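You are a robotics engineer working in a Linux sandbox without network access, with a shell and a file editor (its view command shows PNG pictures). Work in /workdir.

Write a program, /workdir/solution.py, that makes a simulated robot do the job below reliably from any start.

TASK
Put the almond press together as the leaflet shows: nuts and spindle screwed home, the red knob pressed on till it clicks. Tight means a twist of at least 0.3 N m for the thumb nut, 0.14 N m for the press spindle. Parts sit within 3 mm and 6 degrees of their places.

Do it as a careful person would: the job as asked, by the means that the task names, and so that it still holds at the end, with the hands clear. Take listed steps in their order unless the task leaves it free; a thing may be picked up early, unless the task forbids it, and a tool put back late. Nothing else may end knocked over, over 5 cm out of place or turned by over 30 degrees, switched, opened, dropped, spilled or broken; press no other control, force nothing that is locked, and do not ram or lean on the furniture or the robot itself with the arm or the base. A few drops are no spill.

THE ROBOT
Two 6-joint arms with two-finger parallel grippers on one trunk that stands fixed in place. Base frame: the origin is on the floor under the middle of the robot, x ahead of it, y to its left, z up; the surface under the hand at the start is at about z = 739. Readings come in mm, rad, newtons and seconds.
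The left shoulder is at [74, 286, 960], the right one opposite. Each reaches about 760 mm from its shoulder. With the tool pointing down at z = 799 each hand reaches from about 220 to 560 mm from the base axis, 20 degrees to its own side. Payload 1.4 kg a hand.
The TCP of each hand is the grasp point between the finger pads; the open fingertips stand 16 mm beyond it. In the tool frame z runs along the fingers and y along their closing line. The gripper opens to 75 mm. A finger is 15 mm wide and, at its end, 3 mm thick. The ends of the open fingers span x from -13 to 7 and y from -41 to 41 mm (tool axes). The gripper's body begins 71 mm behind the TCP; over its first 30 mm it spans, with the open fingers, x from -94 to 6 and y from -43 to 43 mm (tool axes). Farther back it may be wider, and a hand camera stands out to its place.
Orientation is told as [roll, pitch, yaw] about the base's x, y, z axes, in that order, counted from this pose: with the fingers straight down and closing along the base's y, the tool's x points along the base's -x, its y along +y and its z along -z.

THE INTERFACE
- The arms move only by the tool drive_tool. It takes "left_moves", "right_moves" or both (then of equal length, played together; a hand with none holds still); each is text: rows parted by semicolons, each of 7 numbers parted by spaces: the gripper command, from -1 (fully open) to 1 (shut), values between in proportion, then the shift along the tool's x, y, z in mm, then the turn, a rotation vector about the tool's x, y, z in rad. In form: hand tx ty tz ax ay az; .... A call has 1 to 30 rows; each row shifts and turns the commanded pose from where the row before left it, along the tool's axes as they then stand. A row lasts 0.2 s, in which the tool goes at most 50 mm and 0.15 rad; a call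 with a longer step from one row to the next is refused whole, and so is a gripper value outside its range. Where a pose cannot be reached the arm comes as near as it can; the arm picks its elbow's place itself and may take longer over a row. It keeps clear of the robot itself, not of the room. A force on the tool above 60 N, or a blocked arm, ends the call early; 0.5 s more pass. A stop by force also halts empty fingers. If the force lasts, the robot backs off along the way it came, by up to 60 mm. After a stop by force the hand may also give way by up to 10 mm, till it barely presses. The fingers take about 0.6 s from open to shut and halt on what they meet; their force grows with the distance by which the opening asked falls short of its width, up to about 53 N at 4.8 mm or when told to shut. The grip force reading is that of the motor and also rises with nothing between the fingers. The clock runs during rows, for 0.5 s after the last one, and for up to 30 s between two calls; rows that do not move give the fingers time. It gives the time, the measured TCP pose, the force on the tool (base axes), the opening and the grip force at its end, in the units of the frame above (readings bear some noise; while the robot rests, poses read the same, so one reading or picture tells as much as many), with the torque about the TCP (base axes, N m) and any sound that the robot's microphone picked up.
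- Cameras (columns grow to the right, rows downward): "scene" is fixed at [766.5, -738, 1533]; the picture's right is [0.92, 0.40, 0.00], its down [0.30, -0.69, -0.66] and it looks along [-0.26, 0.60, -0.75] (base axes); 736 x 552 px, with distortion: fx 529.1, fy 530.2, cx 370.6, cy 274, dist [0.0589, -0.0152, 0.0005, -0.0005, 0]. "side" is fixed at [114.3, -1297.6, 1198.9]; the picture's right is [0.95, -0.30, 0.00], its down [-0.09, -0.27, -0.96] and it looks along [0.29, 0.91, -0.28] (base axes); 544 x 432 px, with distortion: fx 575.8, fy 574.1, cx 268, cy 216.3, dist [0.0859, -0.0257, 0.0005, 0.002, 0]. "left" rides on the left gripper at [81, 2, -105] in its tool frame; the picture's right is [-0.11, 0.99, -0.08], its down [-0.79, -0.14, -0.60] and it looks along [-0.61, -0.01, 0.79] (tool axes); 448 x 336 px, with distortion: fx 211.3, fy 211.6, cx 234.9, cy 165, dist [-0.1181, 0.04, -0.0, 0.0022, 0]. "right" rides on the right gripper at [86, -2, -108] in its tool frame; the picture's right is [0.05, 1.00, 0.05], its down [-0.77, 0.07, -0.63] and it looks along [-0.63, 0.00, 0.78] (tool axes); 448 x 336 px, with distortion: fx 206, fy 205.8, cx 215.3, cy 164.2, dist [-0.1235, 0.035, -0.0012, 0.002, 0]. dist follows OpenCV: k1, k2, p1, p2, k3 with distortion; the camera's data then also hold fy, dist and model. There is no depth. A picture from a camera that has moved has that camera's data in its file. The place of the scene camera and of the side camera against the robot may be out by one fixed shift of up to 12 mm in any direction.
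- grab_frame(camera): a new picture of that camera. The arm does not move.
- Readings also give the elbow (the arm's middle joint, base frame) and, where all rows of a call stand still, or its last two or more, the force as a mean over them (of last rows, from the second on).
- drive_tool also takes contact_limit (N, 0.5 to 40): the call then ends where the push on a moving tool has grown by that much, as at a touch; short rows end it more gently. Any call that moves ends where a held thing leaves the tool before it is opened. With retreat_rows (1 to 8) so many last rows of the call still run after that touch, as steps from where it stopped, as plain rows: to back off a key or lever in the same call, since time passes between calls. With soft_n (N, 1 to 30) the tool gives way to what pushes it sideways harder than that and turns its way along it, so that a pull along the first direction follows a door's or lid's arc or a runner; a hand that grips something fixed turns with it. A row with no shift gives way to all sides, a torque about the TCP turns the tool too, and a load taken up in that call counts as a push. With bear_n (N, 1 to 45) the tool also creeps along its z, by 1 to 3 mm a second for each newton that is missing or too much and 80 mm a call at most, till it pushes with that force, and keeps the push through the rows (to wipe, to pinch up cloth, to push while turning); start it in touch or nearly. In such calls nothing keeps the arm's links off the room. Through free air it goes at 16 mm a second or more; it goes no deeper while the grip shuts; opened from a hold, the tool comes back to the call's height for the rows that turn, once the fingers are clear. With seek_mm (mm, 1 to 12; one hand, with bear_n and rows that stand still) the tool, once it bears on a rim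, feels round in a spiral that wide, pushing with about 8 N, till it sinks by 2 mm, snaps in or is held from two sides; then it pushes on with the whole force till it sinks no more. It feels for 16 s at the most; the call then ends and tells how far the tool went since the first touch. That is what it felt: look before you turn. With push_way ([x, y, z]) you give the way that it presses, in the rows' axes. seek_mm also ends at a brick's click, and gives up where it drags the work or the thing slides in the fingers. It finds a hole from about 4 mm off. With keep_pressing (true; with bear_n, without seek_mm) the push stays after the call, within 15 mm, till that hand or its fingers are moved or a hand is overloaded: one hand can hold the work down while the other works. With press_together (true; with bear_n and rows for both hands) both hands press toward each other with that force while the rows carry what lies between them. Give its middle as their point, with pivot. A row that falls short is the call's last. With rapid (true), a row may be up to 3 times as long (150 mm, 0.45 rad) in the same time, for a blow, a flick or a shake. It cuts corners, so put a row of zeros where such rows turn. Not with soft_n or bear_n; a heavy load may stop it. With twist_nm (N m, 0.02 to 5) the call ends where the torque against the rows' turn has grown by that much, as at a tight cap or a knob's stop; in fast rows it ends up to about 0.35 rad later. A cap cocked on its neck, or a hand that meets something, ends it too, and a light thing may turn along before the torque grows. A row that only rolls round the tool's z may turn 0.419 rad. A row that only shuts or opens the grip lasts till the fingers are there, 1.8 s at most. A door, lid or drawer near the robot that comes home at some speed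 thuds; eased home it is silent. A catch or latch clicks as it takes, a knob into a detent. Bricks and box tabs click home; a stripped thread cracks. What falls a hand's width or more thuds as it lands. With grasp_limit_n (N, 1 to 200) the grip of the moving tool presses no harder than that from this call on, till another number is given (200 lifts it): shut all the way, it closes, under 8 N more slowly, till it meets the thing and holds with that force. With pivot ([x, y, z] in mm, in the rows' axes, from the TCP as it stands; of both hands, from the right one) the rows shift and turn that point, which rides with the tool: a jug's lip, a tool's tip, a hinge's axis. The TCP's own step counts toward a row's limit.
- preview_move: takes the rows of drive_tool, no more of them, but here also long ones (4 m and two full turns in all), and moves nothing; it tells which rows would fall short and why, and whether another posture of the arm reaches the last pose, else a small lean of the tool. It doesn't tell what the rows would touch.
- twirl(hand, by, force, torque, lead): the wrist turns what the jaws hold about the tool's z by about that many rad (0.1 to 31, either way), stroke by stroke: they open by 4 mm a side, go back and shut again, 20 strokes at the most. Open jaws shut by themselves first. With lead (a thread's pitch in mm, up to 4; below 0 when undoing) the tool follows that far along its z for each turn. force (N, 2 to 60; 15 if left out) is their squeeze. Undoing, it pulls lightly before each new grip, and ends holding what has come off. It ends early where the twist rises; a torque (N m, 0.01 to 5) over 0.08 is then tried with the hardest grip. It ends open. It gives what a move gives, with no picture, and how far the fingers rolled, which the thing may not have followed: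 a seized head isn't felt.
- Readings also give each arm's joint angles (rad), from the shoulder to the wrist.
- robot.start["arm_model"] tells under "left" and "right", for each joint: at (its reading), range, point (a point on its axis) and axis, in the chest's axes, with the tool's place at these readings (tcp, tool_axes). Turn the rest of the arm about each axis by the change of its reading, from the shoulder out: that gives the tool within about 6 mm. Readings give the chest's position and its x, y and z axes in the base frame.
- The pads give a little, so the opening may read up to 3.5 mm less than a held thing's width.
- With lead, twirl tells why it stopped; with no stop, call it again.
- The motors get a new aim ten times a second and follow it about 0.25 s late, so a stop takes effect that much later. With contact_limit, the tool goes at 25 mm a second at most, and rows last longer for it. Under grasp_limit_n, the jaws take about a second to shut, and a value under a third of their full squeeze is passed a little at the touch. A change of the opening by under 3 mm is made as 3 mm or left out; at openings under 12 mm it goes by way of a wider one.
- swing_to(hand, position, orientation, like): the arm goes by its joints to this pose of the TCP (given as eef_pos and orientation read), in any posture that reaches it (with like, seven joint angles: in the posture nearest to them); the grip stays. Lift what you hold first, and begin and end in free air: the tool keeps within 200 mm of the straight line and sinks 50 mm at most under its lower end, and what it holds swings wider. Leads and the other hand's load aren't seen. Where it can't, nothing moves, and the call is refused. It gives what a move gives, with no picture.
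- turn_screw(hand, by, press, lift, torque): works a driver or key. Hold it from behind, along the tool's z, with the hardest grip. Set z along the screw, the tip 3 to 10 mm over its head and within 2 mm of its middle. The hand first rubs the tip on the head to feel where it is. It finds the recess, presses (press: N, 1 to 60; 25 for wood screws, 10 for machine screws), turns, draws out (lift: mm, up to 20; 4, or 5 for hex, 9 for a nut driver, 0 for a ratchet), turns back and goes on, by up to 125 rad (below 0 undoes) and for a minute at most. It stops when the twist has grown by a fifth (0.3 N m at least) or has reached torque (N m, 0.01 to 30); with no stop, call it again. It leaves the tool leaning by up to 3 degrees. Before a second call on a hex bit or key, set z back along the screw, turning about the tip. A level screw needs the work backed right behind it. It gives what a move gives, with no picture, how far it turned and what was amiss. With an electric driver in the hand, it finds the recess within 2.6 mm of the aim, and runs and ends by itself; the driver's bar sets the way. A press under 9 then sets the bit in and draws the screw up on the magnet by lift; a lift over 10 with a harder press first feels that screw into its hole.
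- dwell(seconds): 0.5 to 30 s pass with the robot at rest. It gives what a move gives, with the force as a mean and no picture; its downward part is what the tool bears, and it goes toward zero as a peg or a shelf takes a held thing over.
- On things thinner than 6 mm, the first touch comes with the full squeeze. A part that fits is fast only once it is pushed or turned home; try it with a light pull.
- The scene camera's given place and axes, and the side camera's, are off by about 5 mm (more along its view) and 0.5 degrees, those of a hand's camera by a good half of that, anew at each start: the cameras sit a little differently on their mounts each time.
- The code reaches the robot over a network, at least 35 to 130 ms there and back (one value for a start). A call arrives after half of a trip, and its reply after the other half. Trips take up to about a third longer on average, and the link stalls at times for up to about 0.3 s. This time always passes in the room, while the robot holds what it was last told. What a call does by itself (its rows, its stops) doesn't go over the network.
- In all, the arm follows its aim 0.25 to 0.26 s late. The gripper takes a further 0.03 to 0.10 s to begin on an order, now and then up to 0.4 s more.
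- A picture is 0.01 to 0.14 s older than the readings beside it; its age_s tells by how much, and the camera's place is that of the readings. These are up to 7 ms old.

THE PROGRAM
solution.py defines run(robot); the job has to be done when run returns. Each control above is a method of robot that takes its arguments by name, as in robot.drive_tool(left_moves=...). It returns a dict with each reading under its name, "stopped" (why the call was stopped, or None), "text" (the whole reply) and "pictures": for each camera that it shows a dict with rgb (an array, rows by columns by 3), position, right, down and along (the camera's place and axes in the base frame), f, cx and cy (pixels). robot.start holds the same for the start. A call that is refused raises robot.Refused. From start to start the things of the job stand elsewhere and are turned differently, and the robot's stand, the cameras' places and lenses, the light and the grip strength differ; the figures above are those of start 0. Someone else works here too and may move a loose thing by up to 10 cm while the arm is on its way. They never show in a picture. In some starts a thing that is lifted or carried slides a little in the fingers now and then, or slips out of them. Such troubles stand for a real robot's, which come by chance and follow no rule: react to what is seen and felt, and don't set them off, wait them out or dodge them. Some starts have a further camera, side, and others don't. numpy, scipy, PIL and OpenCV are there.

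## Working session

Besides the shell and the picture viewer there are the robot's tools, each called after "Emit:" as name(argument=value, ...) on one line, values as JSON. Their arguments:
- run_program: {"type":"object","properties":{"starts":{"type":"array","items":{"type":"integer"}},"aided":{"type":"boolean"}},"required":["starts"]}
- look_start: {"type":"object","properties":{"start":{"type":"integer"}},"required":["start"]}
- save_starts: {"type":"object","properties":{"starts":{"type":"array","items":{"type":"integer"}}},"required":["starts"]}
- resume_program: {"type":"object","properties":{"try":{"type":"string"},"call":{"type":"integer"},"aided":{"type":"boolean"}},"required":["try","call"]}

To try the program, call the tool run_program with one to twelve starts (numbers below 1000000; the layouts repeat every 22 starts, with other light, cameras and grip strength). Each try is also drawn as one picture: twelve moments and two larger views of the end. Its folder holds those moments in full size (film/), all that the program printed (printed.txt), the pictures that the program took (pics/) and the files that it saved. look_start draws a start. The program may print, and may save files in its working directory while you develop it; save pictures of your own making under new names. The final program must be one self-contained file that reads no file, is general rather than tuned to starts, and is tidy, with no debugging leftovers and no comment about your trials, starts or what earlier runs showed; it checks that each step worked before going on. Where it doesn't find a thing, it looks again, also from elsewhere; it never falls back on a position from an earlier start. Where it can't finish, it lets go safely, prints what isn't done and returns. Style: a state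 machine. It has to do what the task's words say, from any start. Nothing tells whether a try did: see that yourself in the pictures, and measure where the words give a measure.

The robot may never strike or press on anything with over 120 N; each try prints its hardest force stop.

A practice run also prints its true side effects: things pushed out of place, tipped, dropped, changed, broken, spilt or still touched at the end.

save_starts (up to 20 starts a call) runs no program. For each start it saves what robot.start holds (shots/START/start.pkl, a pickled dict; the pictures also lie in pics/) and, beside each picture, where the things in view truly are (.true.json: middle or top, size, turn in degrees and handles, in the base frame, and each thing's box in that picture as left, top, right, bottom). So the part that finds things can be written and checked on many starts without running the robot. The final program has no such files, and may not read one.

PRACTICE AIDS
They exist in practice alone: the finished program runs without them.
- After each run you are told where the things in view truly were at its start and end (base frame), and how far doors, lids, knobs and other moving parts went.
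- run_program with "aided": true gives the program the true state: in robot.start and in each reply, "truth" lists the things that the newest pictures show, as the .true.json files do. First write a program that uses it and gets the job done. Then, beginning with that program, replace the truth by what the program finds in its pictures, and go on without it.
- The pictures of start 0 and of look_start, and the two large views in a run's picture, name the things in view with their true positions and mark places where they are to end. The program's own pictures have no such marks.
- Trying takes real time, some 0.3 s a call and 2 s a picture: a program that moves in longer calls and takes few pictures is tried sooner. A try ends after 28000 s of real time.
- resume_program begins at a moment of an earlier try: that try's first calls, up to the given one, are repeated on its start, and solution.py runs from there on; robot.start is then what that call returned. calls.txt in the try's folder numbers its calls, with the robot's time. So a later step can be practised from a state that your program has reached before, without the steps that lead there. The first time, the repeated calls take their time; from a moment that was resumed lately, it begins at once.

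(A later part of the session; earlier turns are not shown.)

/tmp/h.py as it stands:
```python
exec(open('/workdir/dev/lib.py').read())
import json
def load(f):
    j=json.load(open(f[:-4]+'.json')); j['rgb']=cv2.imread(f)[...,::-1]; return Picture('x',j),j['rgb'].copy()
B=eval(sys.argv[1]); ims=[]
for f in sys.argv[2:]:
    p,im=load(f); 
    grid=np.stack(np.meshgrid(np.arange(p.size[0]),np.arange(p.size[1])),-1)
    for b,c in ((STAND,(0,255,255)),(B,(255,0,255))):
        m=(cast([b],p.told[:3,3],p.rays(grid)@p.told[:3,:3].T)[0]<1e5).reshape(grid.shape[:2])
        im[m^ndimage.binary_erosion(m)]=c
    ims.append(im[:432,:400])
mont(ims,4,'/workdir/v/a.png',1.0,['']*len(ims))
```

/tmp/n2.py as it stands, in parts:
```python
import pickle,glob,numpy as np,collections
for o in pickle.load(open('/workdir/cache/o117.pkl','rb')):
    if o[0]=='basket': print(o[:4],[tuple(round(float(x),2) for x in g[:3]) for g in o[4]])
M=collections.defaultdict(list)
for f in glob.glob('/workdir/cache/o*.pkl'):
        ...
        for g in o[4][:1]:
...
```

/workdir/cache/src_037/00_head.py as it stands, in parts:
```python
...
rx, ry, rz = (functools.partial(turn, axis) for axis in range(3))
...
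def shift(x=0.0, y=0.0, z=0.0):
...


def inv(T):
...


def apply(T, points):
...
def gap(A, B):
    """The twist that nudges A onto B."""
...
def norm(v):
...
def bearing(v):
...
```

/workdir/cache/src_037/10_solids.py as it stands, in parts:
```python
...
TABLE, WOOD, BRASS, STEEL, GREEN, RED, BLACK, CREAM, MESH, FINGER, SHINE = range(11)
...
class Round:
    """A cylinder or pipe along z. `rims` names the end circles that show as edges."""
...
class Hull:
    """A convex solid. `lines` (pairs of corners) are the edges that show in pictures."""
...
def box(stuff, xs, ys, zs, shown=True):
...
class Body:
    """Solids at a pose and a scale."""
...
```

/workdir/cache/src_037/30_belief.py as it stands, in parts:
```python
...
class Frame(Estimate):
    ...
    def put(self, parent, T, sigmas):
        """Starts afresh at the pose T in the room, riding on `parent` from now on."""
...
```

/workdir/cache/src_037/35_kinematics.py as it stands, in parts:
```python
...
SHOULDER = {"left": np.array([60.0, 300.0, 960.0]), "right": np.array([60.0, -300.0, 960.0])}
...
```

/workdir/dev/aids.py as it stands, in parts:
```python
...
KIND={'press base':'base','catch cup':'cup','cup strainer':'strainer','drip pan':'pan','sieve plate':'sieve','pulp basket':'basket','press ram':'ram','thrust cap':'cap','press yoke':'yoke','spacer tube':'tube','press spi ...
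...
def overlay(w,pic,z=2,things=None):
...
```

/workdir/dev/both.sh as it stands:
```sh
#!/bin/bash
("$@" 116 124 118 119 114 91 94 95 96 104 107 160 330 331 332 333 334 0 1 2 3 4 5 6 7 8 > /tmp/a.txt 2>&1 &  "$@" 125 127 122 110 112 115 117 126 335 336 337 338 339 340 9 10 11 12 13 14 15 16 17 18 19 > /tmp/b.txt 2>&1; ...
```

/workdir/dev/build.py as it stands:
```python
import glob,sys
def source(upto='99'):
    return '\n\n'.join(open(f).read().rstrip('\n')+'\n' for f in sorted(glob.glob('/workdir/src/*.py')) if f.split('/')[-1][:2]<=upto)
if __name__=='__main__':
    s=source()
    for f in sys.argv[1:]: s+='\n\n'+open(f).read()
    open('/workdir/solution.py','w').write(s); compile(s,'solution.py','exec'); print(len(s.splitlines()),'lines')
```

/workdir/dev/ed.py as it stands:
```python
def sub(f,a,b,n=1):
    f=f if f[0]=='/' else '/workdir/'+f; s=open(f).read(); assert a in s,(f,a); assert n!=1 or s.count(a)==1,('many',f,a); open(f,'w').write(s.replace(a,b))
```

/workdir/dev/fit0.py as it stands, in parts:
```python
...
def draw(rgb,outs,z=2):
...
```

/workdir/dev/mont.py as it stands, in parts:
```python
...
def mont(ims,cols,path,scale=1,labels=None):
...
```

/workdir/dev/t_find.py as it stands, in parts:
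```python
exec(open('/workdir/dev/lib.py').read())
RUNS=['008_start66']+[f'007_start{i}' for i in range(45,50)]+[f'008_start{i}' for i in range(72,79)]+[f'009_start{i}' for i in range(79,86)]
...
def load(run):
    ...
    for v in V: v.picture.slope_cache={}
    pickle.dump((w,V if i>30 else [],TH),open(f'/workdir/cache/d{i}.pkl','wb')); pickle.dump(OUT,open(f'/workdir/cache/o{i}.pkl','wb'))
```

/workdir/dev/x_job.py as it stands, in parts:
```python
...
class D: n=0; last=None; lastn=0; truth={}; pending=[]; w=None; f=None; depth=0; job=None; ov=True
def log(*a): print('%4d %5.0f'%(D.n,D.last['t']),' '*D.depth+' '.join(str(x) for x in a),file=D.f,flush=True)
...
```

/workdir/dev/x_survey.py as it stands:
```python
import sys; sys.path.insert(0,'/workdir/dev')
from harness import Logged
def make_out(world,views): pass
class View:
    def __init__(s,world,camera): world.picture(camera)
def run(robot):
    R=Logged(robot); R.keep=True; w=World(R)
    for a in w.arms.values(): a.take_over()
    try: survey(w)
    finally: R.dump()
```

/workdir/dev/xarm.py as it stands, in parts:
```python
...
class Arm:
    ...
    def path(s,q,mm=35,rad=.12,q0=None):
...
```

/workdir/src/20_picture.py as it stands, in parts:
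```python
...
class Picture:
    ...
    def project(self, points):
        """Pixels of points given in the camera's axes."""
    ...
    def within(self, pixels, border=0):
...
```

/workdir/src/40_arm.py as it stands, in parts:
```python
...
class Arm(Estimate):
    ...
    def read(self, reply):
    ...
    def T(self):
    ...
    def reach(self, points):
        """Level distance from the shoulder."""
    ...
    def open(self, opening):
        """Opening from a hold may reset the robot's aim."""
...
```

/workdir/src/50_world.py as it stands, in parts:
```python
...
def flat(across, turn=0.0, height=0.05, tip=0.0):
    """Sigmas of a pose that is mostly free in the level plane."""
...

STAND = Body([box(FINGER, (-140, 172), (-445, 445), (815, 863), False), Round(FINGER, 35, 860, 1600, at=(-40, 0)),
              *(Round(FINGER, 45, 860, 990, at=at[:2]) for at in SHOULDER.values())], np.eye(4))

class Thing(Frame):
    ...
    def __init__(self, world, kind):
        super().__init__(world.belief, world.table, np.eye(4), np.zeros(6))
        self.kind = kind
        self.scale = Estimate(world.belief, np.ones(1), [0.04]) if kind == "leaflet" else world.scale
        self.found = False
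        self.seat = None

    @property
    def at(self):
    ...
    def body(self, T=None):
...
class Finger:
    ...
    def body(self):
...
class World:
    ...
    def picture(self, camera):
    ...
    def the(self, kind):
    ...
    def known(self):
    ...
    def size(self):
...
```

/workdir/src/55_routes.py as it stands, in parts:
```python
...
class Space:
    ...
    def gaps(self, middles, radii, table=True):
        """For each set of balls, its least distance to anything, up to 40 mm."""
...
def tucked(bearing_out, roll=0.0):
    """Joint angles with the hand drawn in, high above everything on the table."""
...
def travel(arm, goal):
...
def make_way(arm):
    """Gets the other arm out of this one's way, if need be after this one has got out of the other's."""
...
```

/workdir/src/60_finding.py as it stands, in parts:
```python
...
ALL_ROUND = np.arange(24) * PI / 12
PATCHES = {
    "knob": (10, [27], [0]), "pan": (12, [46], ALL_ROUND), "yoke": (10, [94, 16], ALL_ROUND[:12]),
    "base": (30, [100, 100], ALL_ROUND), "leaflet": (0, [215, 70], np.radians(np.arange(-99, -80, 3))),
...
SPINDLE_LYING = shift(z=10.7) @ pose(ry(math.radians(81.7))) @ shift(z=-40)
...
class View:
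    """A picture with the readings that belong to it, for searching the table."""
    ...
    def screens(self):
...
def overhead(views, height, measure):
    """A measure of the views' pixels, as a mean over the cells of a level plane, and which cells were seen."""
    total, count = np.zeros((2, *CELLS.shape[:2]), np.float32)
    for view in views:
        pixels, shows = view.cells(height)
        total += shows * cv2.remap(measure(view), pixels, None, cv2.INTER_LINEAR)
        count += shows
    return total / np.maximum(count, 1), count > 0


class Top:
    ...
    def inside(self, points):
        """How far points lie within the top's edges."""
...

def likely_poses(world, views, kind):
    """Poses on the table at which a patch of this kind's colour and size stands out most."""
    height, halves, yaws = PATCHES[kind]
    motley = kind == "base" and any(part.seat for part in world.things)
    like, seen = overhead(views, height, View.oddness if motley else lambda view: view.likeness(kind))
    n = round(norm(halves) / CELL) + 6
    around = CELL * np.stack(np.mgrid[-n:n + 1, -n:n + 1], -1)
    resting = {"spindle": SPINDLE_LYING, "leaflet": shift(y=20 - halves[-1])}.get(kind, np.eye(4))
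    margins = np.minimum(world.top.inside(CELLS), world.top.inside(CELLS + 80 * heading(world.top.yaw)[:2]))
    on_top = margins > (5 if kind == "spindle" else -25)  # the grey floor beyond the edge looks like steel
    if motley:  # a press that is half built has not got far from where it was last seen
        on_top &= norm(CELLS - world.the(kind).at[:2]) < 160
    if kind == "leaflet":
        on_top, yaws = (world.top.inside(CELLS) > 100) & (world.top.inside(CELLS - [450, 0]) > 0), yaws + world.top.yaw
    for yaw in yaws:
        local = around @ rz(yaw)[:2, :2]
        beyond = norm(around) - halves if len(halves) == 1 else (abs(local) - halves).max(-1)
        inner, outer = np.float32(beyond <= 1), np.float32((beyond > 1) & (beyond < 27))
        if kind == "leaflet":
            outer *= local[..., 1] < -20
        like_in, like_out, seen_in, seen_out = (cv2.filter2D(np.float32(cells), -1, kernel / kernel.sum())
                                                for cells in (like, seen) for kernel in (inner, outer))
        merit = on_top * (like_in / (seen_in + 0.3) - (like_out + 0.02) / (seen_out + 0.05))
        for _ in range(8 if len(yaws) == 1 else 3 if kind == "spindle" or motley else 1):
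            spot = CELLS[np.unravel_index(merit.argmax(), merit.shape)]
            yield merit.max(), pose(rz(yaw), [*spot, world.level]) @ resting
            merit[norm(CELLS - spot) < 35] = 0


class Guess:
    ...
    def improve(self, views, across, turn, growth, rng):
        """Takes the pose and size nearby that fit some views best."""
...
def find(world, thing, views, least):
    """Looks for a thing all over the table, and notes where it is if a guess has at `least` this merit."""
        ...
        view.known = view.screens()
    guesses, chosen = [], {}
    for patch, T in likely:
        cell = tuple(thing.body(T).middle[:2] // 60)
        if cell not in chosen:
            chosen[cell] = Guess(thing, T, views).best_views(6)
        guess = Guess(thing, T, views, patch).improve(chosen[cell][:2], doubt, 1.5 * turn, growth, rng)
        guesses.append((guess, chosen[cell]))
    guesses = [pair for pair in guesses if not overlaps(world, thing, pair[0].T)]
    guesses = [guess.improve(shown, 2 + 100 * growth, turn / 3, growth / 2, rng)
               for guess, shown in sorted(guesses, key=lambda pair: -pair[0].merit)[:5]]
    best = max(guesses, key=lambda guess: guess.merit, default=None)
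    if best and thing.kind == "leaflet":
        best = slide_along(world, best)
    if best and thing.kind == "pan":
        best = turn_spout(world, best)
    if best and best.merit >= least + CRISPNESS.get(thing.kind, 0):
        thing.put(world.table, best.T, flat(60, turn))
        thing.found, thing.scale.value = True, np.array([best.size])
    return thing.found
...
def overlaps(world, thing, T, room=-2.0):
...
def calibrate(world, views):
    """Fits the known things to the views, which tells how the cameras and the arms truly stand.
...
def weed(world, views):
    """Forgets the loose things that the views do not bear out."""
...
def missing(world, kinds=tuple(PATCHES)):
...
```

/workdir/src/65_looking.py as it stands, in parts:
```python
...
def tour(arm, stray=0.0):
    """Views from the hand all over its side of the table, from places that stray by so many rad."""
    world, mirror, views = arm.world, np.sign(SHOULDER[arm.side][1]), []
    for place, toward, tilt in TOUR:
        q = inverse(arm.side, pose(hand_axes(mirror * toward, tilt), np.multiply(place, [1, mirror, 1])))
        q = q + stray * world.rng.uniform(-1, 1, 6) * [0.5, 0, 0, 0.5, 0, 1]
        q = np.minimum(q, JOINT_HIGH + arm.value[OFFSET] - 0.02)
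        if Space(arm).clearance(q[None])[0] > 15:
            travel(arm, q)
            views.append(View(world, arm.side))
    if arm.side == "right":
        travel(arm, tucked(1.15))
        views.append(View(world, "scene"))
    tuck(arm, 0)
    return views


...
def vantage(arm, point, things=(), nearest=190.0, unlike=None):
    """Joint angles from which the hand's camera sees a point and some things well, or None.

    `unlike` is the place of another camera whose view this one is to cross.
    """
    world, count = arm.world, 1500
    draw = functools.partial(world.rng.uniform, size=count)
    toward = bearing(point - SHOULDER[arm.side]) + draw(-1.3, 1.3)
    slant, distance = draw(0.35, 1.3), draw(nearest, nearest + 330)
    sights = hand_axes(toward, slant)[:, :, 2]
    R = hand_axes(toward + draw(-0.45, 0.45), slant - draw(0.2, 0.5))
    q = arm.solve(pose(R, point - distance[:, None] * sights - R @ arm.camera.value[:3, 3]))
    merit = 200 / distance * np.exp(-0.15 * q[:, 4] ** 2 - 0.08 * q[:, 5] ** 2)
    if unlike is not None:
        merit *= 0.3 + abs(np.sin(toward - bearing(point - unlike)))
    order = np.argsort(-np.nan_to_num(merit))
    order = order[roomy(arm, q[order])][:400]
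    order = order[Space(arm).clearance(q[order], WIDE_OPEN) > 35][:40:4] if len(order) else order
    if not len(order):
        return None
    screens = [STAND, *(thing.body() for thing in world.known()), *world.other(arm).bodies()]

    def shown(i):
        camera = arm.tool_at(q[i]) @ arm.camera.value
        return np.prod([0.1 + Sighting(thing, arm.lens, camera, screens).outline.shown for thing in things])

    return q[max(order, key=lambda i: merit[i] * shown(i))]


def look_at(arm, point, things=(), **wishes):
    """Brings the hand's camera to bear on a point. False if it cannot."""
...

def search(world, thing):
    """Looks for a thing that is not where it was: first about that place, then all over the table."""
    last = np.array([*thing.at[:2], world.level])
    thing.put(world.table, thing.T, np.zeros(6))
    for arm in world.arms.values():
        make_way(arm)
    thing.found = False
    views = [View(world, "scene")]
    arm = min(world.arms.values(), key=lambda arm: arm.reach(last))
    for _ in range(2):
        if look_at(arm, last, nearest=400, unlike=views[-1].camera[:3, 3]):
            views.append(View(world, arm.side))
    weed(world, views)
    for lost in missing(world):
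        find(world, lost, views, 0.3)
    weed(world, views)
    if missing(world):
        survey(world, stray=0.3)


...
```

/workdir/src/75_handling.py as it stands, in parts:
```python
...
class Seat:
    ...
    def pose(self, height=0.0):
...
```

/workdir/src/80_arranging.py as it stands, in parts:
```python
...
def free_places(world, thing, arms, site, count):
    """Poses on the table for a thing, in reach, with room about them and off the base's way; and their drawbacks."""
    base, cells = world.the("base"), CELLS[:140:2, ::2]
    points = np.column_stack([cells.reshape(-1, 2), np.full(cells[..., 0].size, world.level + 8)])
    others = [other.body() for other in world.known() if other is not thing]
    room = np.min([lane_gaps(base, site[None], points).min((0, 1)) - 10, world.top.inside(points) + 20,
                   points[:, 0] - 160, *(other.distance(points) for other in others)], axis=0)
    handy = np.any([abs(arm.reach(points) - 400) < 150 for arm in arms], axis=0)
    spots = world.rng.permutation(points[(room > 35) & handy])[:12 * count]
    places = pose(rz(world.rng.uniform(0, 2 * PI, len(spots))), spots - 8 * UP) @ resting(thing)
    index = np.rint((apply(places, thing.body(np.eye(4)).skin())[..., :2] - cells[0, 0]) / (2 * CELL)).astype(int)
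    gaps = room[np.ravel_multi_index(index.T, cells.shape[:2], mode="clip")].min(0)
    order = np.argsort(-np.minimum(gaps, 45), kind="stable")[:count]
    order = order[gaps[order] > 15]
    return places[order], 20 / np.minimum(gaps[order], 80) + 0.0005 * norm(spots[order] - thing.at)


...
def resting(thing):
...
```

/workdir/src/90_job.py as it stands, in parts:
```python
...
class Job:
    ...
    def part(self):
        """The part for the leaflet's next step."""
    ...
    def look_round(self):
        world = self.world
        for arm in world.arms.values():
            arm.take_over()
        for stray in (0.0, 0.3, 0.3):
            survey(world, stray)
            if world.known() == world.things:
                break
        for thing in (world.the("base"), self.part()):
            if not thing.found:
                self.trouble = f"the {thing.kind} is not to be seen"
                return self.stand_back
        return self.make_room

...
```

```bash
cd /workdir && python3 - <<'E'
import sys; sys.path.insert(0,'dev')
from ed import sub
sub('src/50_world.py','''STAND = Body([box(FINGER, (-140, 172), (-445, 445), (815, 863), False), Round(FINGER, 35, 860, 1600, at=(-40, 0)),
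              *(Round(FINGER, 45, 860, 990, at=at[:2]) for at in SHOULDER.values())], np.eye(4))''','''HEAD = Hull(FINGER, [(x, y, z) for x, z in ((-72, 1560), (-48, 1595), (34, 1484), (58, 1518)) for y in (-66, 66)])
STAND = Body([box(FINGER, (-140, 172), (-445, 445), (815, 863), False), Round(FINGER, 35, 860, 1600, at=(-40, 0)), HEAD,
              *(Round(FINGER, 45, 860, 990, at=at[:2]) for at in SHOULDER.values())], np.eye(4))''')
E
python3 /tmp/h.py "Body([HEAD],np.eye(4))" runs/044_start166/pics/008_scene.png runs/044_start166/pics/211_scene.png shots/13/pics/000_scene.png runs/029_start122/pics/000_scene.png; python3 dev/build.py dev/x_survey.py; sed -n 275,284p runs/044_start166/calls.txt | tr '\n' ';'; cat src/55_routes.py
```

```text
2727 lines
275 554.1 s drive_tool;276 554.2 s grab_frame;277 557.8 s drive_tool;278 557.9 s grab_frame;279 561.5 s drive_tool;280 561.6 s grab_frame;281 565.5 s drive_tool;282 565.6 s grab_frame;283 570.0 s drive_tool;284 570.9 s swing_to;# ---------------------------------------------------------------- getting about

class Space:
    """What one arm has to keep clear of, now or (`alone`) once the other has made way."""

    def __init__(self, arm, but=(), extra=(), alone=False):
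        world, other = arm.world, arm.world.other(arm)
        self.arm, self.level = arm, world.level
        things = [thing.body() for thing in world.known() if thing not in but and thing is not arm.held]
        if not world.the("base").found:  # it may stand anywhere about its last place
            things.append(Body([Round(WOOD, 220, 0, 220)], world.the("base").T))
        self.berths = {**dict.fromkeys([*things, *world.walls, *extra], 0), STAND: 12,
                       **dict.fromkeys(other.bodies(parked(other) if alone else None), 25)}

    def gaps(self, middles, radii, table=True):
        """For each set of balls, its least distance to anything, up to 40 mm."""
        gaps = np.minimum(middles[..., 2] - table * self.level, radii + 40)
        for body, berth in self.berths.items():
            near = norm(middles - body.middle) < body.extent + berth + gaps
            if near.any():
                gaps[near] = np.minimum(gaps[near], body.distance(middles[near]) - berth)
        return (gaps - radii).min(-1)

    def clearance(self, path, opening=None):
        """The same for the arm, with what it holds, at each of some joint angles."""
        arm = self.arm
        gaps = self.gaps(*arm.balls(path, arm.opening if opening is None else opening))
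        if arm.held:
            cargo = arm.held.body(arm.held.value).skin()
            gaps = np.minimum(gaps, self.gaps(apply(arm.tool_at(path), cargo), np.zeros(len(cargo))))
        return gaps


def roomy(arm, q):
    """Whether joint angles leave some room to their limits."""
    motor = q - arm.value[OFFSET]
    return ((motor > JOINT_LOW + [0.06, 0.06, 0.14, 0.06, 0.06, 0.08]) & (motor < JOINT_HIGH - 0.06)).all(-1)


def tucked(bearing_out, roll=0.0):
    """Joint angles with the hand drawn in, high above everything on the table."""
    return np.array([bearing_out, -0.3, 1.78, 1.3, 0.0, roll])


def raised(q, by):
    return np.clip(q + by * np.array([0, -1, 0.35, 0.65, 0, 0]), JOINT_LOW + 0.05, JOINT_HIGH - 0.05)


def paced(side, corners):
    """A path through joint angles, one point for each row, and how far (mm) the hand has come at each."""
    fine = np.vstack([np.linspace(a, b, 12) for a, b in zip(corners, corners[1:])])
    T, points, _ = forward(side, fine)
    turning = norm(np.diff(T[:, :3, :3], axis=0).reshape(-1, 9)) / math.sqrt(2)
    steps = np.max([norm(np.diff(T[:, :3, 3], axis=0)), norm(np.diff(points[:, 3], axis=0)), 250 * turning,
                    250 * abs(np.diff(fine, axis=0)).max(1)], axis=0)
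    lengths = np.concatenate([[0], np.cumsum(steps)])
    come = lengths[-1] * eased(3 + int(lengths[-1] / 21))
    return np.column_stack([np.interp(come, lengths, joint) for joint in fine.T]), come


def route(arm, goal, margin=25.0):
    """The shortest path found to some joint angles that keeps clear, or None."""
    space, start, rng = Space(arm), arm.q, arm.world.rng

    def ways_out(q):
        lifts = [[raised(q, by)] for by in (0.12, 0.25, 0.45, 0.7)]
        return [[], *lifts, *(lift + [tucked(q[0], q[5])] for lift in [[], lifts[1]])]

    ways = [[start, *out, *back[::-1], goal] for out in ways_out(start) for back in ways_out(goal)]
    ways.sort(key=lambda way: norm(np.diff(way, axis=0) * [2, 2, 1.5, 1, 1, 0.3]).sum())
    for _ in range(80):
        corners = [raised(q + rng.normal(0, 0.2, 6), rng.uniform(0, 0.7)) for q in (start, goal)]
        ways.append([start, *corners, goal])
    first, last = space.clearance(np.array([start, goal]))
    best, least_lack = None, 12.0
    for way in ways:
        path, come = paced(arm.side, way)
        gaps = space.clearance(path)
        lack = (np.minimum(margin, np.minimum(first + 0.2 * come, last + 0.2 * (come[-1] - come))) - gaps).max()
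        if lack < least_lack and gaps.min() > min(first - 1, last - 1, 6):
            best, least_lack = path, lack
            if lack < 2:
                break
    return best


def travel(arm, goal):
    if abs(goal - arm.q).max() > 0.015:
        path = route(arm, goal)
        if path is None:
            raise Trouble(f"no clear way for the {arm.side} arm")
        arm.follow(path)


def parked(arm, outward=0.6):
    """Joint angles with the hand drawn in, and the arm turned `outward` as far as the walls let it."""
    goals = np.array([tucked(angle * np.sign(SHOULDER[arm.side][1])) for angle in np.linspace(-0.2, outward, 5)])
    middles, radii = arm.balls(goals, WIDE_OPEN)
    free = [all((wall.distance(balls) > radii + 70).all() for wall in arm.world.walls) for balls in middles]
    return goals[max(sum(free) - 1, 0)]


def tuck(arm, outward=0.6):
    goal = parked(arm, outward)
    if abs(goal - arm.q).max() > 0.08:
        travel(arm, goal)


def make_way(arm):
    """Gets the other arm out of this one's way, if need be after this one has got out of the other's."""
    try:
        tuck(arm.world.other(arm))
    except Trouble:
        tuck(arm)
        tuck(arm.world.other(arm))
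```

View /workdir/v/a.png

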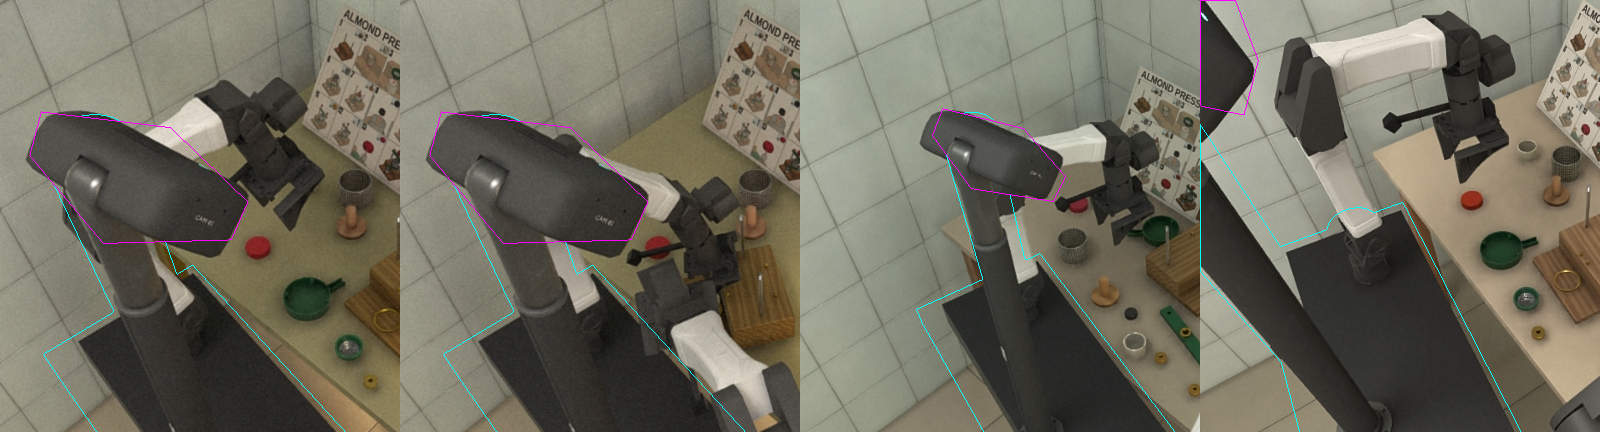

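Emit:
run_program(starts=[166], aided=true)

```text
start 166: the program ran to its end; ended at 61 s after 34 calls; force stops 0; side effects: none; picture: runs/045_start166/film.png
truly, at the start (base frame, mm): press base middle [478.0, 155.0, 841.0], turned -89.0 degrees; catch cup middle [535.0, 572.0, 760.0], turned -179.0 degrees; cup strainer middle [321.0, 157.0, 754.0], turned 180.0 degrees; drip pan middle [353.0, 306.0, 753.0], turned 84.0 degrees; sieve plate middle [657.0, 48.0, 752.0], turned 85.0 degrees; pulp basket middle [596.0, 470.0, 770.0], turned -153.0 degrees; press ram middle [529.0, 404.0, 774.0], turned 80.0 degrees; thrust cap middle [438.0, -314.0, 748.0], turned -44.0 degrees; press yoke middle [429.0, -161.0, 752.0], turned -11.0 degrees; spacer tube middle [585.0, -60.0, 796.0], turned -38.0 degrees; spacer tube middle [596.0, -121.0, 796.0], turned -88.0 degrees; press spindle middle [716.0, -64.0, 752.0], turned 142.0 degrees; press knob middle [338.0, 489.0, 749.0], turned 167.0 degrees; thumb nut middle [400.0, -74.0, 750.0], turned -26.0 degrees; thumb nut middle [306.0, 75.0, 750.0], turned 145.0 degrees; spindle holder middle [596.0, -121.0, 756.0], turned -80.0 degrees
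truly, at the end (base frame, mm): press base middle [478.0, 155.0, 841.0], turned -89.0 degrees; catch cup middle [535.0, 572.0, 760.0], turned -179.0 degrees; cup strainer middle [321.0, 157.0, 754.0], turned 180.0 degrees; drip pan middle [353.0, 306.0, 753.0], turned 84.0 degrees; sieve plate middle [657.0, 48.0, 752.0], turned 85.0 degrees; pulp basket middle [596.0, 470.0, 770.0], turned -153.0 degrees; press ram middle [529.0, 404.0, 774.0], turned 80.0 degrees; thrust cap middle [438.0, -314.0, 748.0], turned -44.0 degrees; press yoke middle [429.0, -161.0, 752.0], turned -11.0 degrees; spacer tube middle [585.0, -60.0, 796.0], turned -38.0 degrees; spacer tube middle [596.0, -121.0, 796.0], turned -88.0 degrees; press spindle middle [716.0, -64.0, 752.0], turned 142.0 degrees; press knob middle [338.0, 489.0, 749.0], turned 167.0 degrees; thumb nut middle [400.0, -74.0, 750.0], turned -26.0 degrees; thumb nut middle [306.0, 75.0, 750.0], turned 145.0 degrees
```

Emit:
resume_program(try="044_start166", call=166, aided=true)

```text
start 166: the program crashed; ended at 350 s after 0 calls; force stops 0; side effects: ap cup is still touched; picture: runs/046_start166/film.png
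truly, at the start (base frame, mm): press base middle [478.0, 155.0, 841.0], turned -89.0 degrees; catch cup middle [535.0, 572.0, 760.0], turned -179.0 degrees; cup strainer middle [321.0, 157.0, 754.0], turned 180.0 degrees; drip pan middle [353.0, 306.0, 753.0], turned 84.0 degrees; sieve plate middle [657.0, 48.0, 752.0], turned 85.0 degrees; pulp basket middle [596.0, 470.0, 770.0], turned -153.0 degrees; press ram middle [529.0, 404.0, 774.0], turned 80.0 degrees; thrust cap middle [438.0, -314.0, 748.0], turned -44.0 degrees; press yoke middle [429.0, -161.0, 752.0], turned -11.0 degrees; spacer tube middle [585.0, -60.0, 796.0], turned -38.0 degrees; spacer tube middle [596.0, -121.0, 796.0], turned -88.0 degrees; press spindle middle [716.0, -64.0, 752.0], turned 142.0 degrees; press knob middle [338.0, 489.0, 749.0], turned 167.0 degrees; thumb nut middle [400.0, -74.0, 750.0], turned -26.0 degrees; thumb nut middle [306.0, 75.0, 750.0], turned 145.0 degrees; spindle holder middle [596.0, -121.0, 756.0], turned -80.0 degrees
truly, at the end (base frame, mm): press base middle [367.0, 252.0, 841.0], turned -116.0 degrees; catch cup middle [312.0, 278.0, 788.0], turned 115.0 degrees; cup strainer middle [411.0, 610.0, 754.0], turned -108.0 degrees; drip pan middle [331.0, 726.0, 753.0], turned 107.0 degrees; sieve plate middle [657.0, 48.0, 752.0], turned 85.0 degrees; pulp basket middle [596.0, 470.0, 770.0], turned -153.0 degrees; press ram middle [529.0, 404.0, 774.0], turned 80.0 degrees; thrust cap middle [438.0, -314.0, 748.0], turned -44.0 degrees; press yoke middle [429.0, -161.0, 752.0], turned -11.0 degrees; spacer tube middle [585.0, -60.0, 796.0], turned -38.0 degrees; spacer tube middle [596.0, -121.0, 796.0], turned -88.0 degrees; press spindle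 middle [716.0, -64.0, 752.0], turned 142.0 degrees; press knob middle [338.0, 489.0, 749.0], turned 167.0 degrees; thumb nut middle [400.0, -74.0, 750.0], turned -26.0 degrees; thumb nut middle [306.0, 75.0, 750.0], turned 145.0 degrees
Traceback (most recent call last):
  File "solution.py", line 2724, in run
    R=Logged(robot); R.keep=True; w=World(R)
                                    ~~~~~^^^
  File "solution.py", line 1035, in __init__
    self.arms = {side: Arm(self, side, start) for side in SHOULDER}
                       ~~~^^^^^^^^^^^^^^^^^^^
  File "solution.py", line 718, in __init__
    self.lens = Picture(side, reply["pictures"][side])
                              ~~~~~~~~~~~~~~~~~^^^^^^
KeyError: 'left'
```

```bash
cd /workdir && python3 dev/build.py; python3 dev/t_find.py 166; cat > dev/t_see.py <<'E'
"""t_see.py START KIND: guesses, crops and oddness map for a kind"""
exec(open('/workdir/dev/lib.py').read())
i,kind=sys.argv[1:3]
for o in pickle.load(open(f'/workdir/cache/o{i}.pkl','rb')):
    if o[0]==kind: print(o[:4],[tuple(round(float(x),2) for x in g[:3]) for g in o[4][:5]])
w,V,TH=pickle.load(open(f'/workdir/cache/d{i}.pkl','rb'))
P=[t for t in TH if KIND.get(t['name'])==kind][0]['centre'] if len(sys.argv)<4 else eval(sys.argv[3]); print(P)
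ims=[];names=[]
for v in V:
    w.read(v.reply)
    uv=v.picture.project(apply(inv(v.camera),np.array([P],float)))[0]
    if not v.picture.within(uv,0): continue
    im=overlay(w,v.picture); k=im.shape[0]/v.picture.size[1]
    im=cv2.copyMakeBorder(im,150,150,150,150,cv2.BORDER_CONSTANT); u,vv=(uv*k).astype(int)+150
    ims.append(im[vv-100:vv+100,u-100:u+100].copy()); names.append(v.picture.camera+str(V.index(v)))
mont(ims,7,'/workdir/v/a.png',1.0,names)
E
```

```text
2715 lines
166 21s ds 0.004 z -5.3 err [-0. -1.] [1.1 1.1] leaf [nan nan] 0.99 0.46 missing [] wrong [] top 7 275 755
```

```bash
cd /workdir && python3 dev/t_see.py 166 cup; python3 - <<'E'
import pickle
print([(o[0],o[1],o[3],round(float(o[4][0][1]+.3*o[4][0][2]),2) if o[4] else None,round(float(o[4][0][0])) if o[4] and o[4][0][0]==o[4][0][0] else None) for o in pickle.load(open('/workdir/cache/o166.pkl','rb'))])
E
```

```text
('cup', 0.36, 12, True) [(6.57, 0.36, 0.1), (4.89, 0.36, 0.1), (6.91, 0.36, 0.1), (6.96, 0.36, 0.1), (6.0, 0.36, 0.1)]
[535.0, 572.0, 760.0]
[('knob', 0.42, True, 0.88, 1), ('pan', 0.42, False, 0.07, 514), ('yoke', 0.42, True, 0.57, 5), ('base', 0.42, True, 0.43, 4), ('strainer', 0.42, True, 0.5, 3), ('nut', 0.42, True, 0.45, 5), ('nut', 0.42, True, 0.43, 4), ('pan', 0.36, True, 0.65, 3), ('leaflet', 0.36, True, 0.49, None), ('holder', 0.36, True, 0.56, 4), ('tube', 0.36, True, 0.44, 3), ('tube', 0.36, True, 0.4, 4), ('ram', 0.36, True, 0.38, 2), ('cap', 0.36, True, 0.73, 3), ('sieve', 0.36, True, 0.73, 4), ('basket', 0.36, False, 0.19, 555), ('cup', 0.36, True, 0.39, 7), ('spindle', 0.36, True, 0.54, 4), ('basket', 0.26, True, 0.47, 3)]
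```

View /workdir/v/a.png

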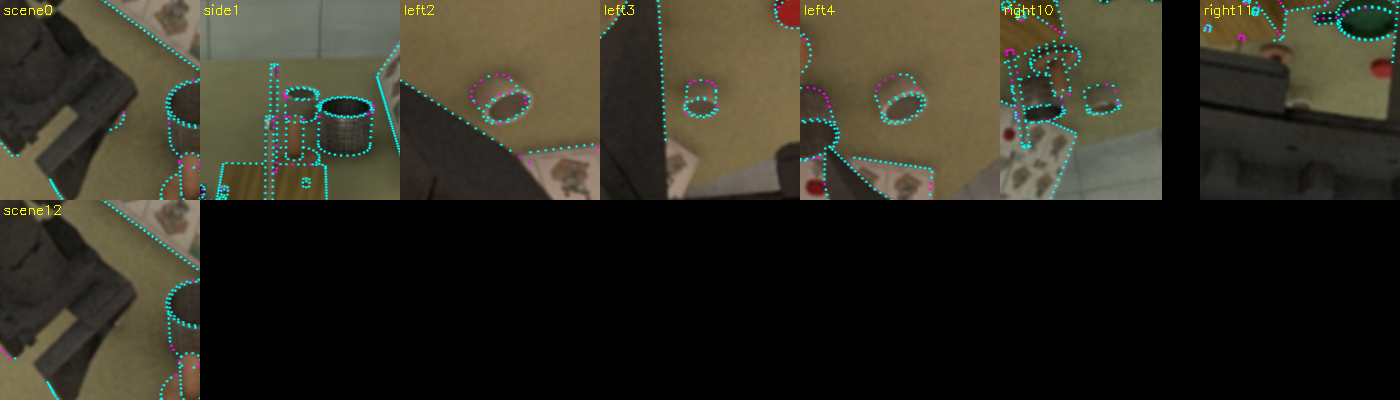

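```bash
cd /workdir && python3 - <<'E'
import sys; sys.path.insert(0,'dev')
from ed import sub
sub('src/60_finding.py','"pan": (12, [46], ALL_ROUND),','"pan": (12, [46], ALL_ROUND[::3]),')
sub('src/60_finding.py','3 if kind == "spindle" or motley else 1):','3 if kind in ("spindle", "pan", "yoke") or motley else 1):')
sub('src/60_finding.py','''    for view in views:
        view.known = view.screens()
    guesses, chosen = [], {}
''','''    if world.top.inside(thing.at) > 0 and abs(thing.value - resting(thing))[2].max() < 2 and thing.parent is world.table:
        likely.append((0.1, thing.T))  # it may lie where it was last seen after all
    for view in views:
        view.known = view.screens()
    guesses, chosen = [], {}
''')
sub('src/65_looking.py','''        travel(arm, tucked(1.15))
        views.append(View(world, "scene"))
''','''        travel(arm, tucked(1.15))
    views.append(View(world, "scene"))
''')
sub('src/80_arranging.py','''    return places[order], 20 / np.minimum(gaps[order], 80) + 0.0005 * norm(spots[order] - thing.at)
''','''    drawbacks = 20 / np.clip(gaps, 1, 80) + 0.0005 * norm(spots - thing.at) + 0.003 * np.maximum(abs(spots[:, 1]), 500)
    return places[order], drawbacks[order]
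''')
E
cat src/30_belief.py | sed -n 55,101p; grep -n "resting" src/*.py
```

```text
        """Keeps a share of the old error and adds a new one, given by its sigmas or by its modes as columns."""
        spread, keep = self.belief.spread, np.broadcast_to(keep, len(sigmas))
        spread[self.span] *= keep[:, None]
        spread[:, self.span] *= keep
        modes = np.diag(sigmas) if np.ndim(sigmas) == 1 else sigmas
        spread[self.span, self.span] += modes @ modes.T
        self.belief.unseen[self.span] = keep ** 2 * self.belief.unseen[self.span] + (modes ** 2).sum(1)

    def link(self, columns):
        """Columns for this estimate's errors, set among zeros for all the others."""
        whole = np.zeros((len(columns), len(self.belief)))
        whole[:, self.span] = columns
        return whole


def turn_twists(points, axes):
    """Twists about the origin, as columns, of unit turns about lines."""
    return np.vstack([np.cross(points, axes).T, axes.T])


def pose_twists(axes, point):
    return np.hstack([np.vstack([axes, 0 * axes]), turn_twists(point, axes.T)])


class Frame(Estimate):
    """A pose in a parent frame."""

    def __init__(self, belief, parent, local, sigmas):
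        super().__init__(belief, local, sigmas)
        self.parent = parent

    @property
    def T(self):
        return self.parent.T @ self.value if self.parent else self.value

    def correct(self, error):
        self.value = nudge(self.value, error)

    def twists(self):
        if not self.parent:
            return self.link(pose_twists(np.eye(3), self.T[:3, 3]))
        return self.parent.twists() + self.link(pose_twists(self.parent.T[:3, :3], self.T[:3, 3]))

    def put(self, parent, T, sigmas):
        """Starts afresh at the pose T in the room, riding on `parent` from now on."""
        self.parent, self.value = parent, inv(parent.T) @ T
        self.loosen(sigmas, keep=0.0)
src/60_finding.py:133:    resting = {"spindle": SPINDLE_LYING, "leaflet": shift(y=20 - halves[-1])}.get(kind, np.eye(4))
src/60_finding.py:151:            yield merit.max(), pose(rz(yaw), [*spot, world.level]) @ resting
src/60_finding.py:210:    if world.top.inside(thing.at) > 0 and abs(thing.value - resting(thing))[2].max() < 2 and thing.parent is world.table:
src/80_arranging.py:73:    places = pose(rz(world.rng.uniform(0, 2 * PI, len(spots))), spots - 8 * UP) @ resting(thing)
src/80_arranging.py:87:def resting(thing):
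```

```bash
cd /workdir && python3 - <<'E'
import sys; sys.path.insert(0,'dev')
from ed import sub
sub('src/60_finding.py','''    if world.top.inside(thing.at) > 0 and abs(thing.value - resting(thing))[2].max() < 2 and thing.parent is world.table:
        likely.append((0.1, thing.T))  # it may lie where it was last seen after all
''','''    if world.top.inside(thing.at) > 0:  # it may lie where it was last seen after all
        last = thing.T @ inv(resting(thing.kind))
        likely.append((0.1, pose(rz(bearing(last[:, 0])), [*last[:2, 3], world.level]) @ resting(thing.kind)))
''')
sub('src/80_arranging.py','''def resting(thing):
    return SPINDLE_LYING if thing.kind == "spindle" else np.eye(4)


''','')
sub('src/80_arranging.py','@ resting(thing)','@ resting(thing.kind)')
sub('src/60_finding.py','''def likely_poses(''','''def resting(kind):
    return SPINDLE_LYING if kind == "spindle" else np.eye(4)


def likely_poses(''')
sub('src/60_finding.py','''    resting = {"spindle": SPINDLE_LYING, "leaflet": shift(y=20 - halves[-1])}.get(kind, np.eye(4))
''','''    in_patch = shift(y=20 - halves[-1]) if kind == "leaflet" else resting(kind)
''')
sub('src/60_finding.py','world.level]) @ resting\n','world.level]) @ in_patch\n')
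E
grep -n "resting" dev/*.py; sed -i 's/117 126 335/117 126 166 335/' dev/both.sh; dev/both.sh python3 dev/t_find.py | grep -v "missing \[\] wrong \[\]" > /tmp/reg.txt; wc -l /tmp/a.txt /tmp/b.txt >> /tmp/reg.txt; python3 /tmp/n2.py | cut -c1-80 >> /tmp/reg.txt; cat /tmp/reg.txt
```

```text
  26 /tmp/a.txt
  26 /tmp/b.txt
  52 total
('basket', 0.36, 12, True) [(1.29, 0.56, 0.25), (1.98, 0.56, 0.25), (2.29, 0.56,
knob 49 [(0.65, '330'), (0.7, '6'), (0.78, '0'), (0.79, '124')] median 0.88
yoke 49 [(0.42, '337'), (0.45, '1'), (0.45, '331'), (0.47, '119')] median 0.6
base 49 [(0.33, '12'), (0.37, '1'), (0.37, '338'), (0.38, '5')] median 0.44
strainer 49 [(0.38, '330'), (0.42, '337'), (0.46, '10'), (0.46, '118')] median 0
nut 50 [(0.45, '166'), (0.48, '112'), (0.49, '122'), (0.51, '118')] median 0.61
pan 52 [(0.44, '15'), (0.56, '115'), (0.59, '19'), (0.59, '330')] median 0.665
holder 52 [(0.45, '160'), (0.46, '3'), (0.46, '340'), (0.47, '18')] median 0.575
tube 52 [(0.34, '336'), (0.36, '95'), (0.38, '107'), (0.39, '15')] median 0.48
ram 52 [(0.38, '166'), (0.44, '127'), (0.44, '17'), (0.55, '12')] median 0.67
cap 52 [(0.61, '330'), (0.72, '166'), (0.74, '94'), (0.75, '110')] median 0.81
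sieve 52 [(0.54, '336'), (0.63, '6'), (0.64, '16'), (0.64, '335')] median 0.71
basket 52 [(0.48, '166'), (0.5, '12'), (0.51, '330'), (0.52, '94')] median 0.61
cup 52 [(0.4, '166'), (0.4, '336'), (0.4, '4'), (0.41, '334')] median 0.525
spindle 52 [(0.29, '6'), (0.34, '94'), (0.38, '107'), (0.38, '337')] median 0.5
leaflet 12 [(0.47, '96'), (0.54, '116'), (0.56, '7'), (0.59, '8')] median 0.605
```

```bash
cd /workdir && python3 - <<'E'
import sys; sys.path.insert(0,'dev')
from ed import sub
sub('src/50_world.py','''        self.found = False
        self.seat = None
''','''        self.found, self.seat = False, None
        self.hunches = []  # the spots that looked most like it when it was last sought
''')
sub('src/60_finding.py','''    guesses = [pair for pair in guesses if not overlaps(world, thing, pair[0].T)]
    guesses = [guess.improve(shown, 2 + 100 * growth, turn / 3, growth / 2, rng)
               for guess, shown in sorted(guesses, key=lambda pair: -pair[0].merit)[:5]]
''','''    guesses = sorted((pair for pair in guesses if not overlaps(world, thing, pair[0].T)), key=lambda p: -p[0].merit)
    thing.hunches = [thing.body(guess.T).middle for guess, _ in guesses]
    guesses = [guess.improve(shown, 2 + 100 * growth, turn / 3, growth / 2, rng) for guess, shown in guesses[:5]]
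''')
sub('src/65_looking.py','''    slant, distance = draw(0.35, 1.3), draw(nearest, nearest + 330)
''','''    slant, distance = draw(0.35, 1.3) if things else draw(0.2, 0.85), draw(nearest, nearest + 330)
''')
sub('src/65_looking.py','''def search(world, thing):''','''def views_of(world, spot, nearest):
    """Two views of a spot on the table that cross each other, from the nearer hand."""
    arm, views = min(world.arms.values(), key=lambda arm: arm.reach(spot)), []
    make_way(arm)
    for camera in ("scene", arm.side):
        if look_at(arm, spot, nearest=nearest, unlike=world.cameras[camera].T[:3, 3]):
            views.append(View(world, arm.side))
    return views


def scour(world, thing):
    """Looks from near by at a missing thing's last place, and at the spots that were most like it."""
    spots = [spot for spot in (thing.at, *thing.hunches) if world.top.inside(spot) > -25]
    for _ in range(5):
        if spots and not thing.found:
            views = views_of(world, np.array([*spots[0][:2], world.level]), 330)
            calibrate(world, views)
            if views and find(world, thing, views, 0.3):
                weed(world, views)
            spots = [spot for spot in spots if norm((spot - spots[0])[:2]) > 80]


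def search(world, thing):''')
sub('src/65_looking.py','''    views = [View(world, "scene")]
    arm = min(world.arms.values(), key=lambda arm: arm.reach(last))
    for _ in range(2):
        if look_at(arm, last, nearest=400, unlike=views[-1].camera[:3, 3]):
            views.append(View(world, arm.side))
''','''    views = [View(world, "scene"), *views_of(world, last, 400)]
''')
sub('src/90_job.py','''            if world.known() == world.things:
                break
        for thing in (world.the("base"), self.part()):
            if not thing.found:
''','''            if not missing(world):
                return self.make_room
        return self.look_closer

    def look_closer(self):
        for thing in missing(self.world):
            scour(self.world, thing)
        for thing in (self.world.the("base"), self.part()):
            if not thing.found:
''')
E
cat dev/stop_refind.py.off; cat dev/hooks.py
```

```text
SEEN=set()
def stop_at(job):
    n=len(job.seats); w=job.world
    if job.state.__name__=='glance_round' and n in (11,7,4,2) and n not in SEEN:
        SEEN.add(n); base=w.the('base'); T=base.T; old=G['find']; oldsurvey=G['survey']
        def f(world,thing,views,least):
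            if thing is base:
                for v in views: v.picture.slope_cache={}
                Pk(open('refind%d.pkl'%n,'wb')).dump((world,views,T))
            return old(world,thing,views,least)
        G['find']=f; G['survey']=lambda *a,**k:None
        try: search(w,base)
        except Trouble as e: log('refind trouble',e)
        G['find']=old; G['survey']=oldsurvey
        log('REFIND',n,base.found,gap(T,base.T)*[1,1,1,57,57,57])
        if not base.found or norm(gap(T,base.T)*[1,1,1,99,99,99])>12: base.put(w.table,T,flat(4,0.02)); base.found=True
    return False
wrapf(Screwing,'press_turned',lambda r,s:'%.3f twist %.2f %s'%(r,_tw(s),truez(s.thing)))
def off(f): return 'off %s h %.1f %s'%((f.thing.at-f.seat.pose()[:3,3])[:2],f.height(),force(f.arm))
wrapf(G,'survey',lambda r,w,*a,**k:'size %.3f level %.1f '%(w.size,w.level)+tell(w.the('base')))
wrapf(G,'choose_site',lambda r,w,*a:(r[0][:2,3],[t.kind for t in r[1]]))
wrapf(G,'still_there',lambda r,w,c,t:(r,tell(t),'size %.3f level %.1f'%(w.size,w.level)))
wrapf(World,'track',lambda r,w,p,t,d:(t.kind,r and round(r,2)))
wrapf(G,'measure',lambda r,w,c,ts:' '.join('%s %.2f'%(t.kind,q) for t,q in r.items())+(' '+tell(ts[0]) if len(ts)==1 else ''))
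wrapf(G,'grasp',lambda r,a,T,*x:'%s miss %s open %.1f tilt %.0f q %s %s'%(a.side,gap(a.T,T)[:3],a.opening,180-np.degrees(lean(T)),a.q,force(a)))
wrapf(Arm,'move',lambda r,a,T,**k:gap(a.T,T)*[1,1,1,57,57,57])
wrapf(G,'carry',lambda r,a,T:tell(a.held)+' q %s'%a.q)
wrapf(G,'search',lambda r,w,t:tell(t),lambda w,t:t.kind)
wrapf(G,'look_at',lambda r,a,p,*x,**k:(r,'dist %.0f'%norm(a.camera.T[:3,3]-p)))
wrapf(Fitting,'watch',lambda r,f:off(f)+' '+tell(f.thing,f.seat.host))
for n in ('line_up','dip','lower'): wrapf(Fitting,n,lambda r,f,*a:off(f))
def truez(t):
    x=true_of(t); b=true_of(D.w.the('base')); return 'true %s yaw %s tilt %s base %s %s'%(x['foot_top_z'],x['yaw'],x['tilt'],b['centre'][:2],b['yaw']) if x else ''
wrapf(Screwing,'stroke',lambda r,s,*a:'left %.1f %s'%(s.left(),truez(s.thing)))
TW=[]
_tw=Screwing.twist
def tw(s): TW.append('%.2f'%_tw(s)); return _tw(s)
Screwing.twist=tw
wrapf(Screwing,'tighten',lambda r,s:'%.2f left %.1f %s\n%d '%(r,s.left(),truez(s.thing),D.n)+' '.join(TW.pop(0) for _ in list(TW)))
wrapf(G,'press_on',lambda r,w,t:(r,truez(t)))
def refresh(job):
    for a in job.world.arms.values(): a.__dict__.setdefault('push',np.zeros(6))
    job.seats=[Seat(job.world,k,h,p,d) for k,h,p,d in STEPS][len(STEPS)-len(job.seats):]
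def stop_at(job): return False
wrapf(G,'inspect',lambda r,w,t,c:(r,t.seat.holds(t),'miss',gap(t.seat.nearest(t),t.T)*[1,1,1,57,57,57],tell(t,t.seat.host)))
wrapf(G,'draw_in',lambda r,w,t,p:'want %s'%p.outcome[:2,3],lambda w,t,p:'%s %s way %s tilt %.0f'%(tell(t),p.arm.side,p.way,180-np.degrees(lean(p.tool))))
wrapf(G,'set_down',lambda r,a,t:tell(D.job.thing))
wrapf(Job,'recover',None,lambda j:'TROUBLE %s'%j.trouble)
def _sceneq(j):
    w=j.world; p=w.picture('scene'); sv=w.belief.save(); q=w.anchor(p); w.belief.restore(sv)
    return 'SQ '+' '.join('%s:%.2f:%.0f'%(t.kind,v,norm((err(t)-err(w.the('base')))[:2])) for t,v in q.items() if not t.seat)
wrapf(G,'weed',lambda r,w,v:'missing %s wrong %s'%([t.kind for t in missing(w)],[t.kind for t in w.known() if norm(err(t)[:2])>25]))
def stack():
    b=true_of(D.w.the('base')); R=rz(np.radians(b['yaw']))[:2,:2]; out=[]
    for k in ('pan','sieve','basket','ram','cap'):
        t=D.w.the(k); x=true_of(t)
        if x and (t.seat or t.parent is not D.w.table):
            c=np.array(x['centre'][:2])+(k=='pan')*19.7*D.w.size*heading(np.radians(x['yaw']+90))[:2]
            out.append('%s %s/%s'%(k,(c-b['centre'][:2])@R-[0,AXIS_Y*D.w.size],apply(inv(D.w.the('base').point(y=AXIS_Y)),t.at)[:2]))
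    return 'true/est '+' '.join(out)
wrapf(Fitting,'shove',lambda r,f,p:'short %s h %.1f'%((p-f.thing.at)[:2],f.height()))
wrapf(Fitting,'centre',lambda r,f:stack() if D.truth else '')
wrapf(Job,'glance_round',lambda r,j:stack() if D.truth and 6<len(j.seats)<12 else '')
_follow=Arm.follow
def follow(a,path,settle=2,wrench=None,touching=False):
    _follow(a,path,settle,wrench,touching)
    if wrench is not None and D.job.state.__name__=='draw_base': log('pull',wrench[:3],'tcp',a.T[:3,3],'ahead of goal',gap(a.tool_at(path[-1]),a.T)*[1,1,1,57,57,57],force(a))
Arm.follow=follow
if os.path.exists('/workdir/dev/stop.py'): exec(open('/workdir/dev/stop.py').read())
```

```bash
cd /workdir && python3 - <<'E'
import sys; sys.path.insert(0,'dev')
from ed import sub
sub('src/65_looking.py','''    for _ in range(5):
        if spots and not thing.found:
            views = views_of(world, np.array([*spots[0][:2], world.level]), 330)
''','''    nearest = 520 if missing(world, ("base", "leaflet")) else 330  # so as to stay above whatever is missing
    for _ in range(5):
        if spots and not thing.found:
            views = views_of(world, np.array([*spots[0][:2], world.level]), nearest)
''')
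E
cat > dev/stop.py <<'E'
SEEN=set()
def stop_at(job):
    n=len(job.seats); w=job.world
    if job.state.__name__=='glance_round' and n==13 and n not in SEEN:
        SEEN.add(n)
        for k in ('pan','nut','spindle','basket','tube','holder'):
            t=w.the(k); T=t.T
            for a in w.arms.values(): make_way(a)
            t.found=False; t.hunches=[t.at+[25,-20,0]]; t.put(w.table,shift(z=w.level),flat(1)); t0=D.last['t']
            try: scour(w,t)
            except Trouble as e: log('scour trouble',e)
            log('SCOUR',k,t.found,gap(T,t.T)*[1,1,1,57,57,57],'%.0f s'%(D.last['t']-t0))
            if not t.found: t.put(w.table,T,flat(3,0.02)); t.found=True
        search(w,w.the('pan')); log('SEARCHED pan',w.the('pan').found)
    return False
E
python3 dev/build.py; python3 dev/lint.py; python3 dev/build.py dev/x_job.py
```

```text
2743 lines
unused local edges eye
2743 lines; over 120: 0 over 125: 0 over 130: 0 max 120
2838 lines
```

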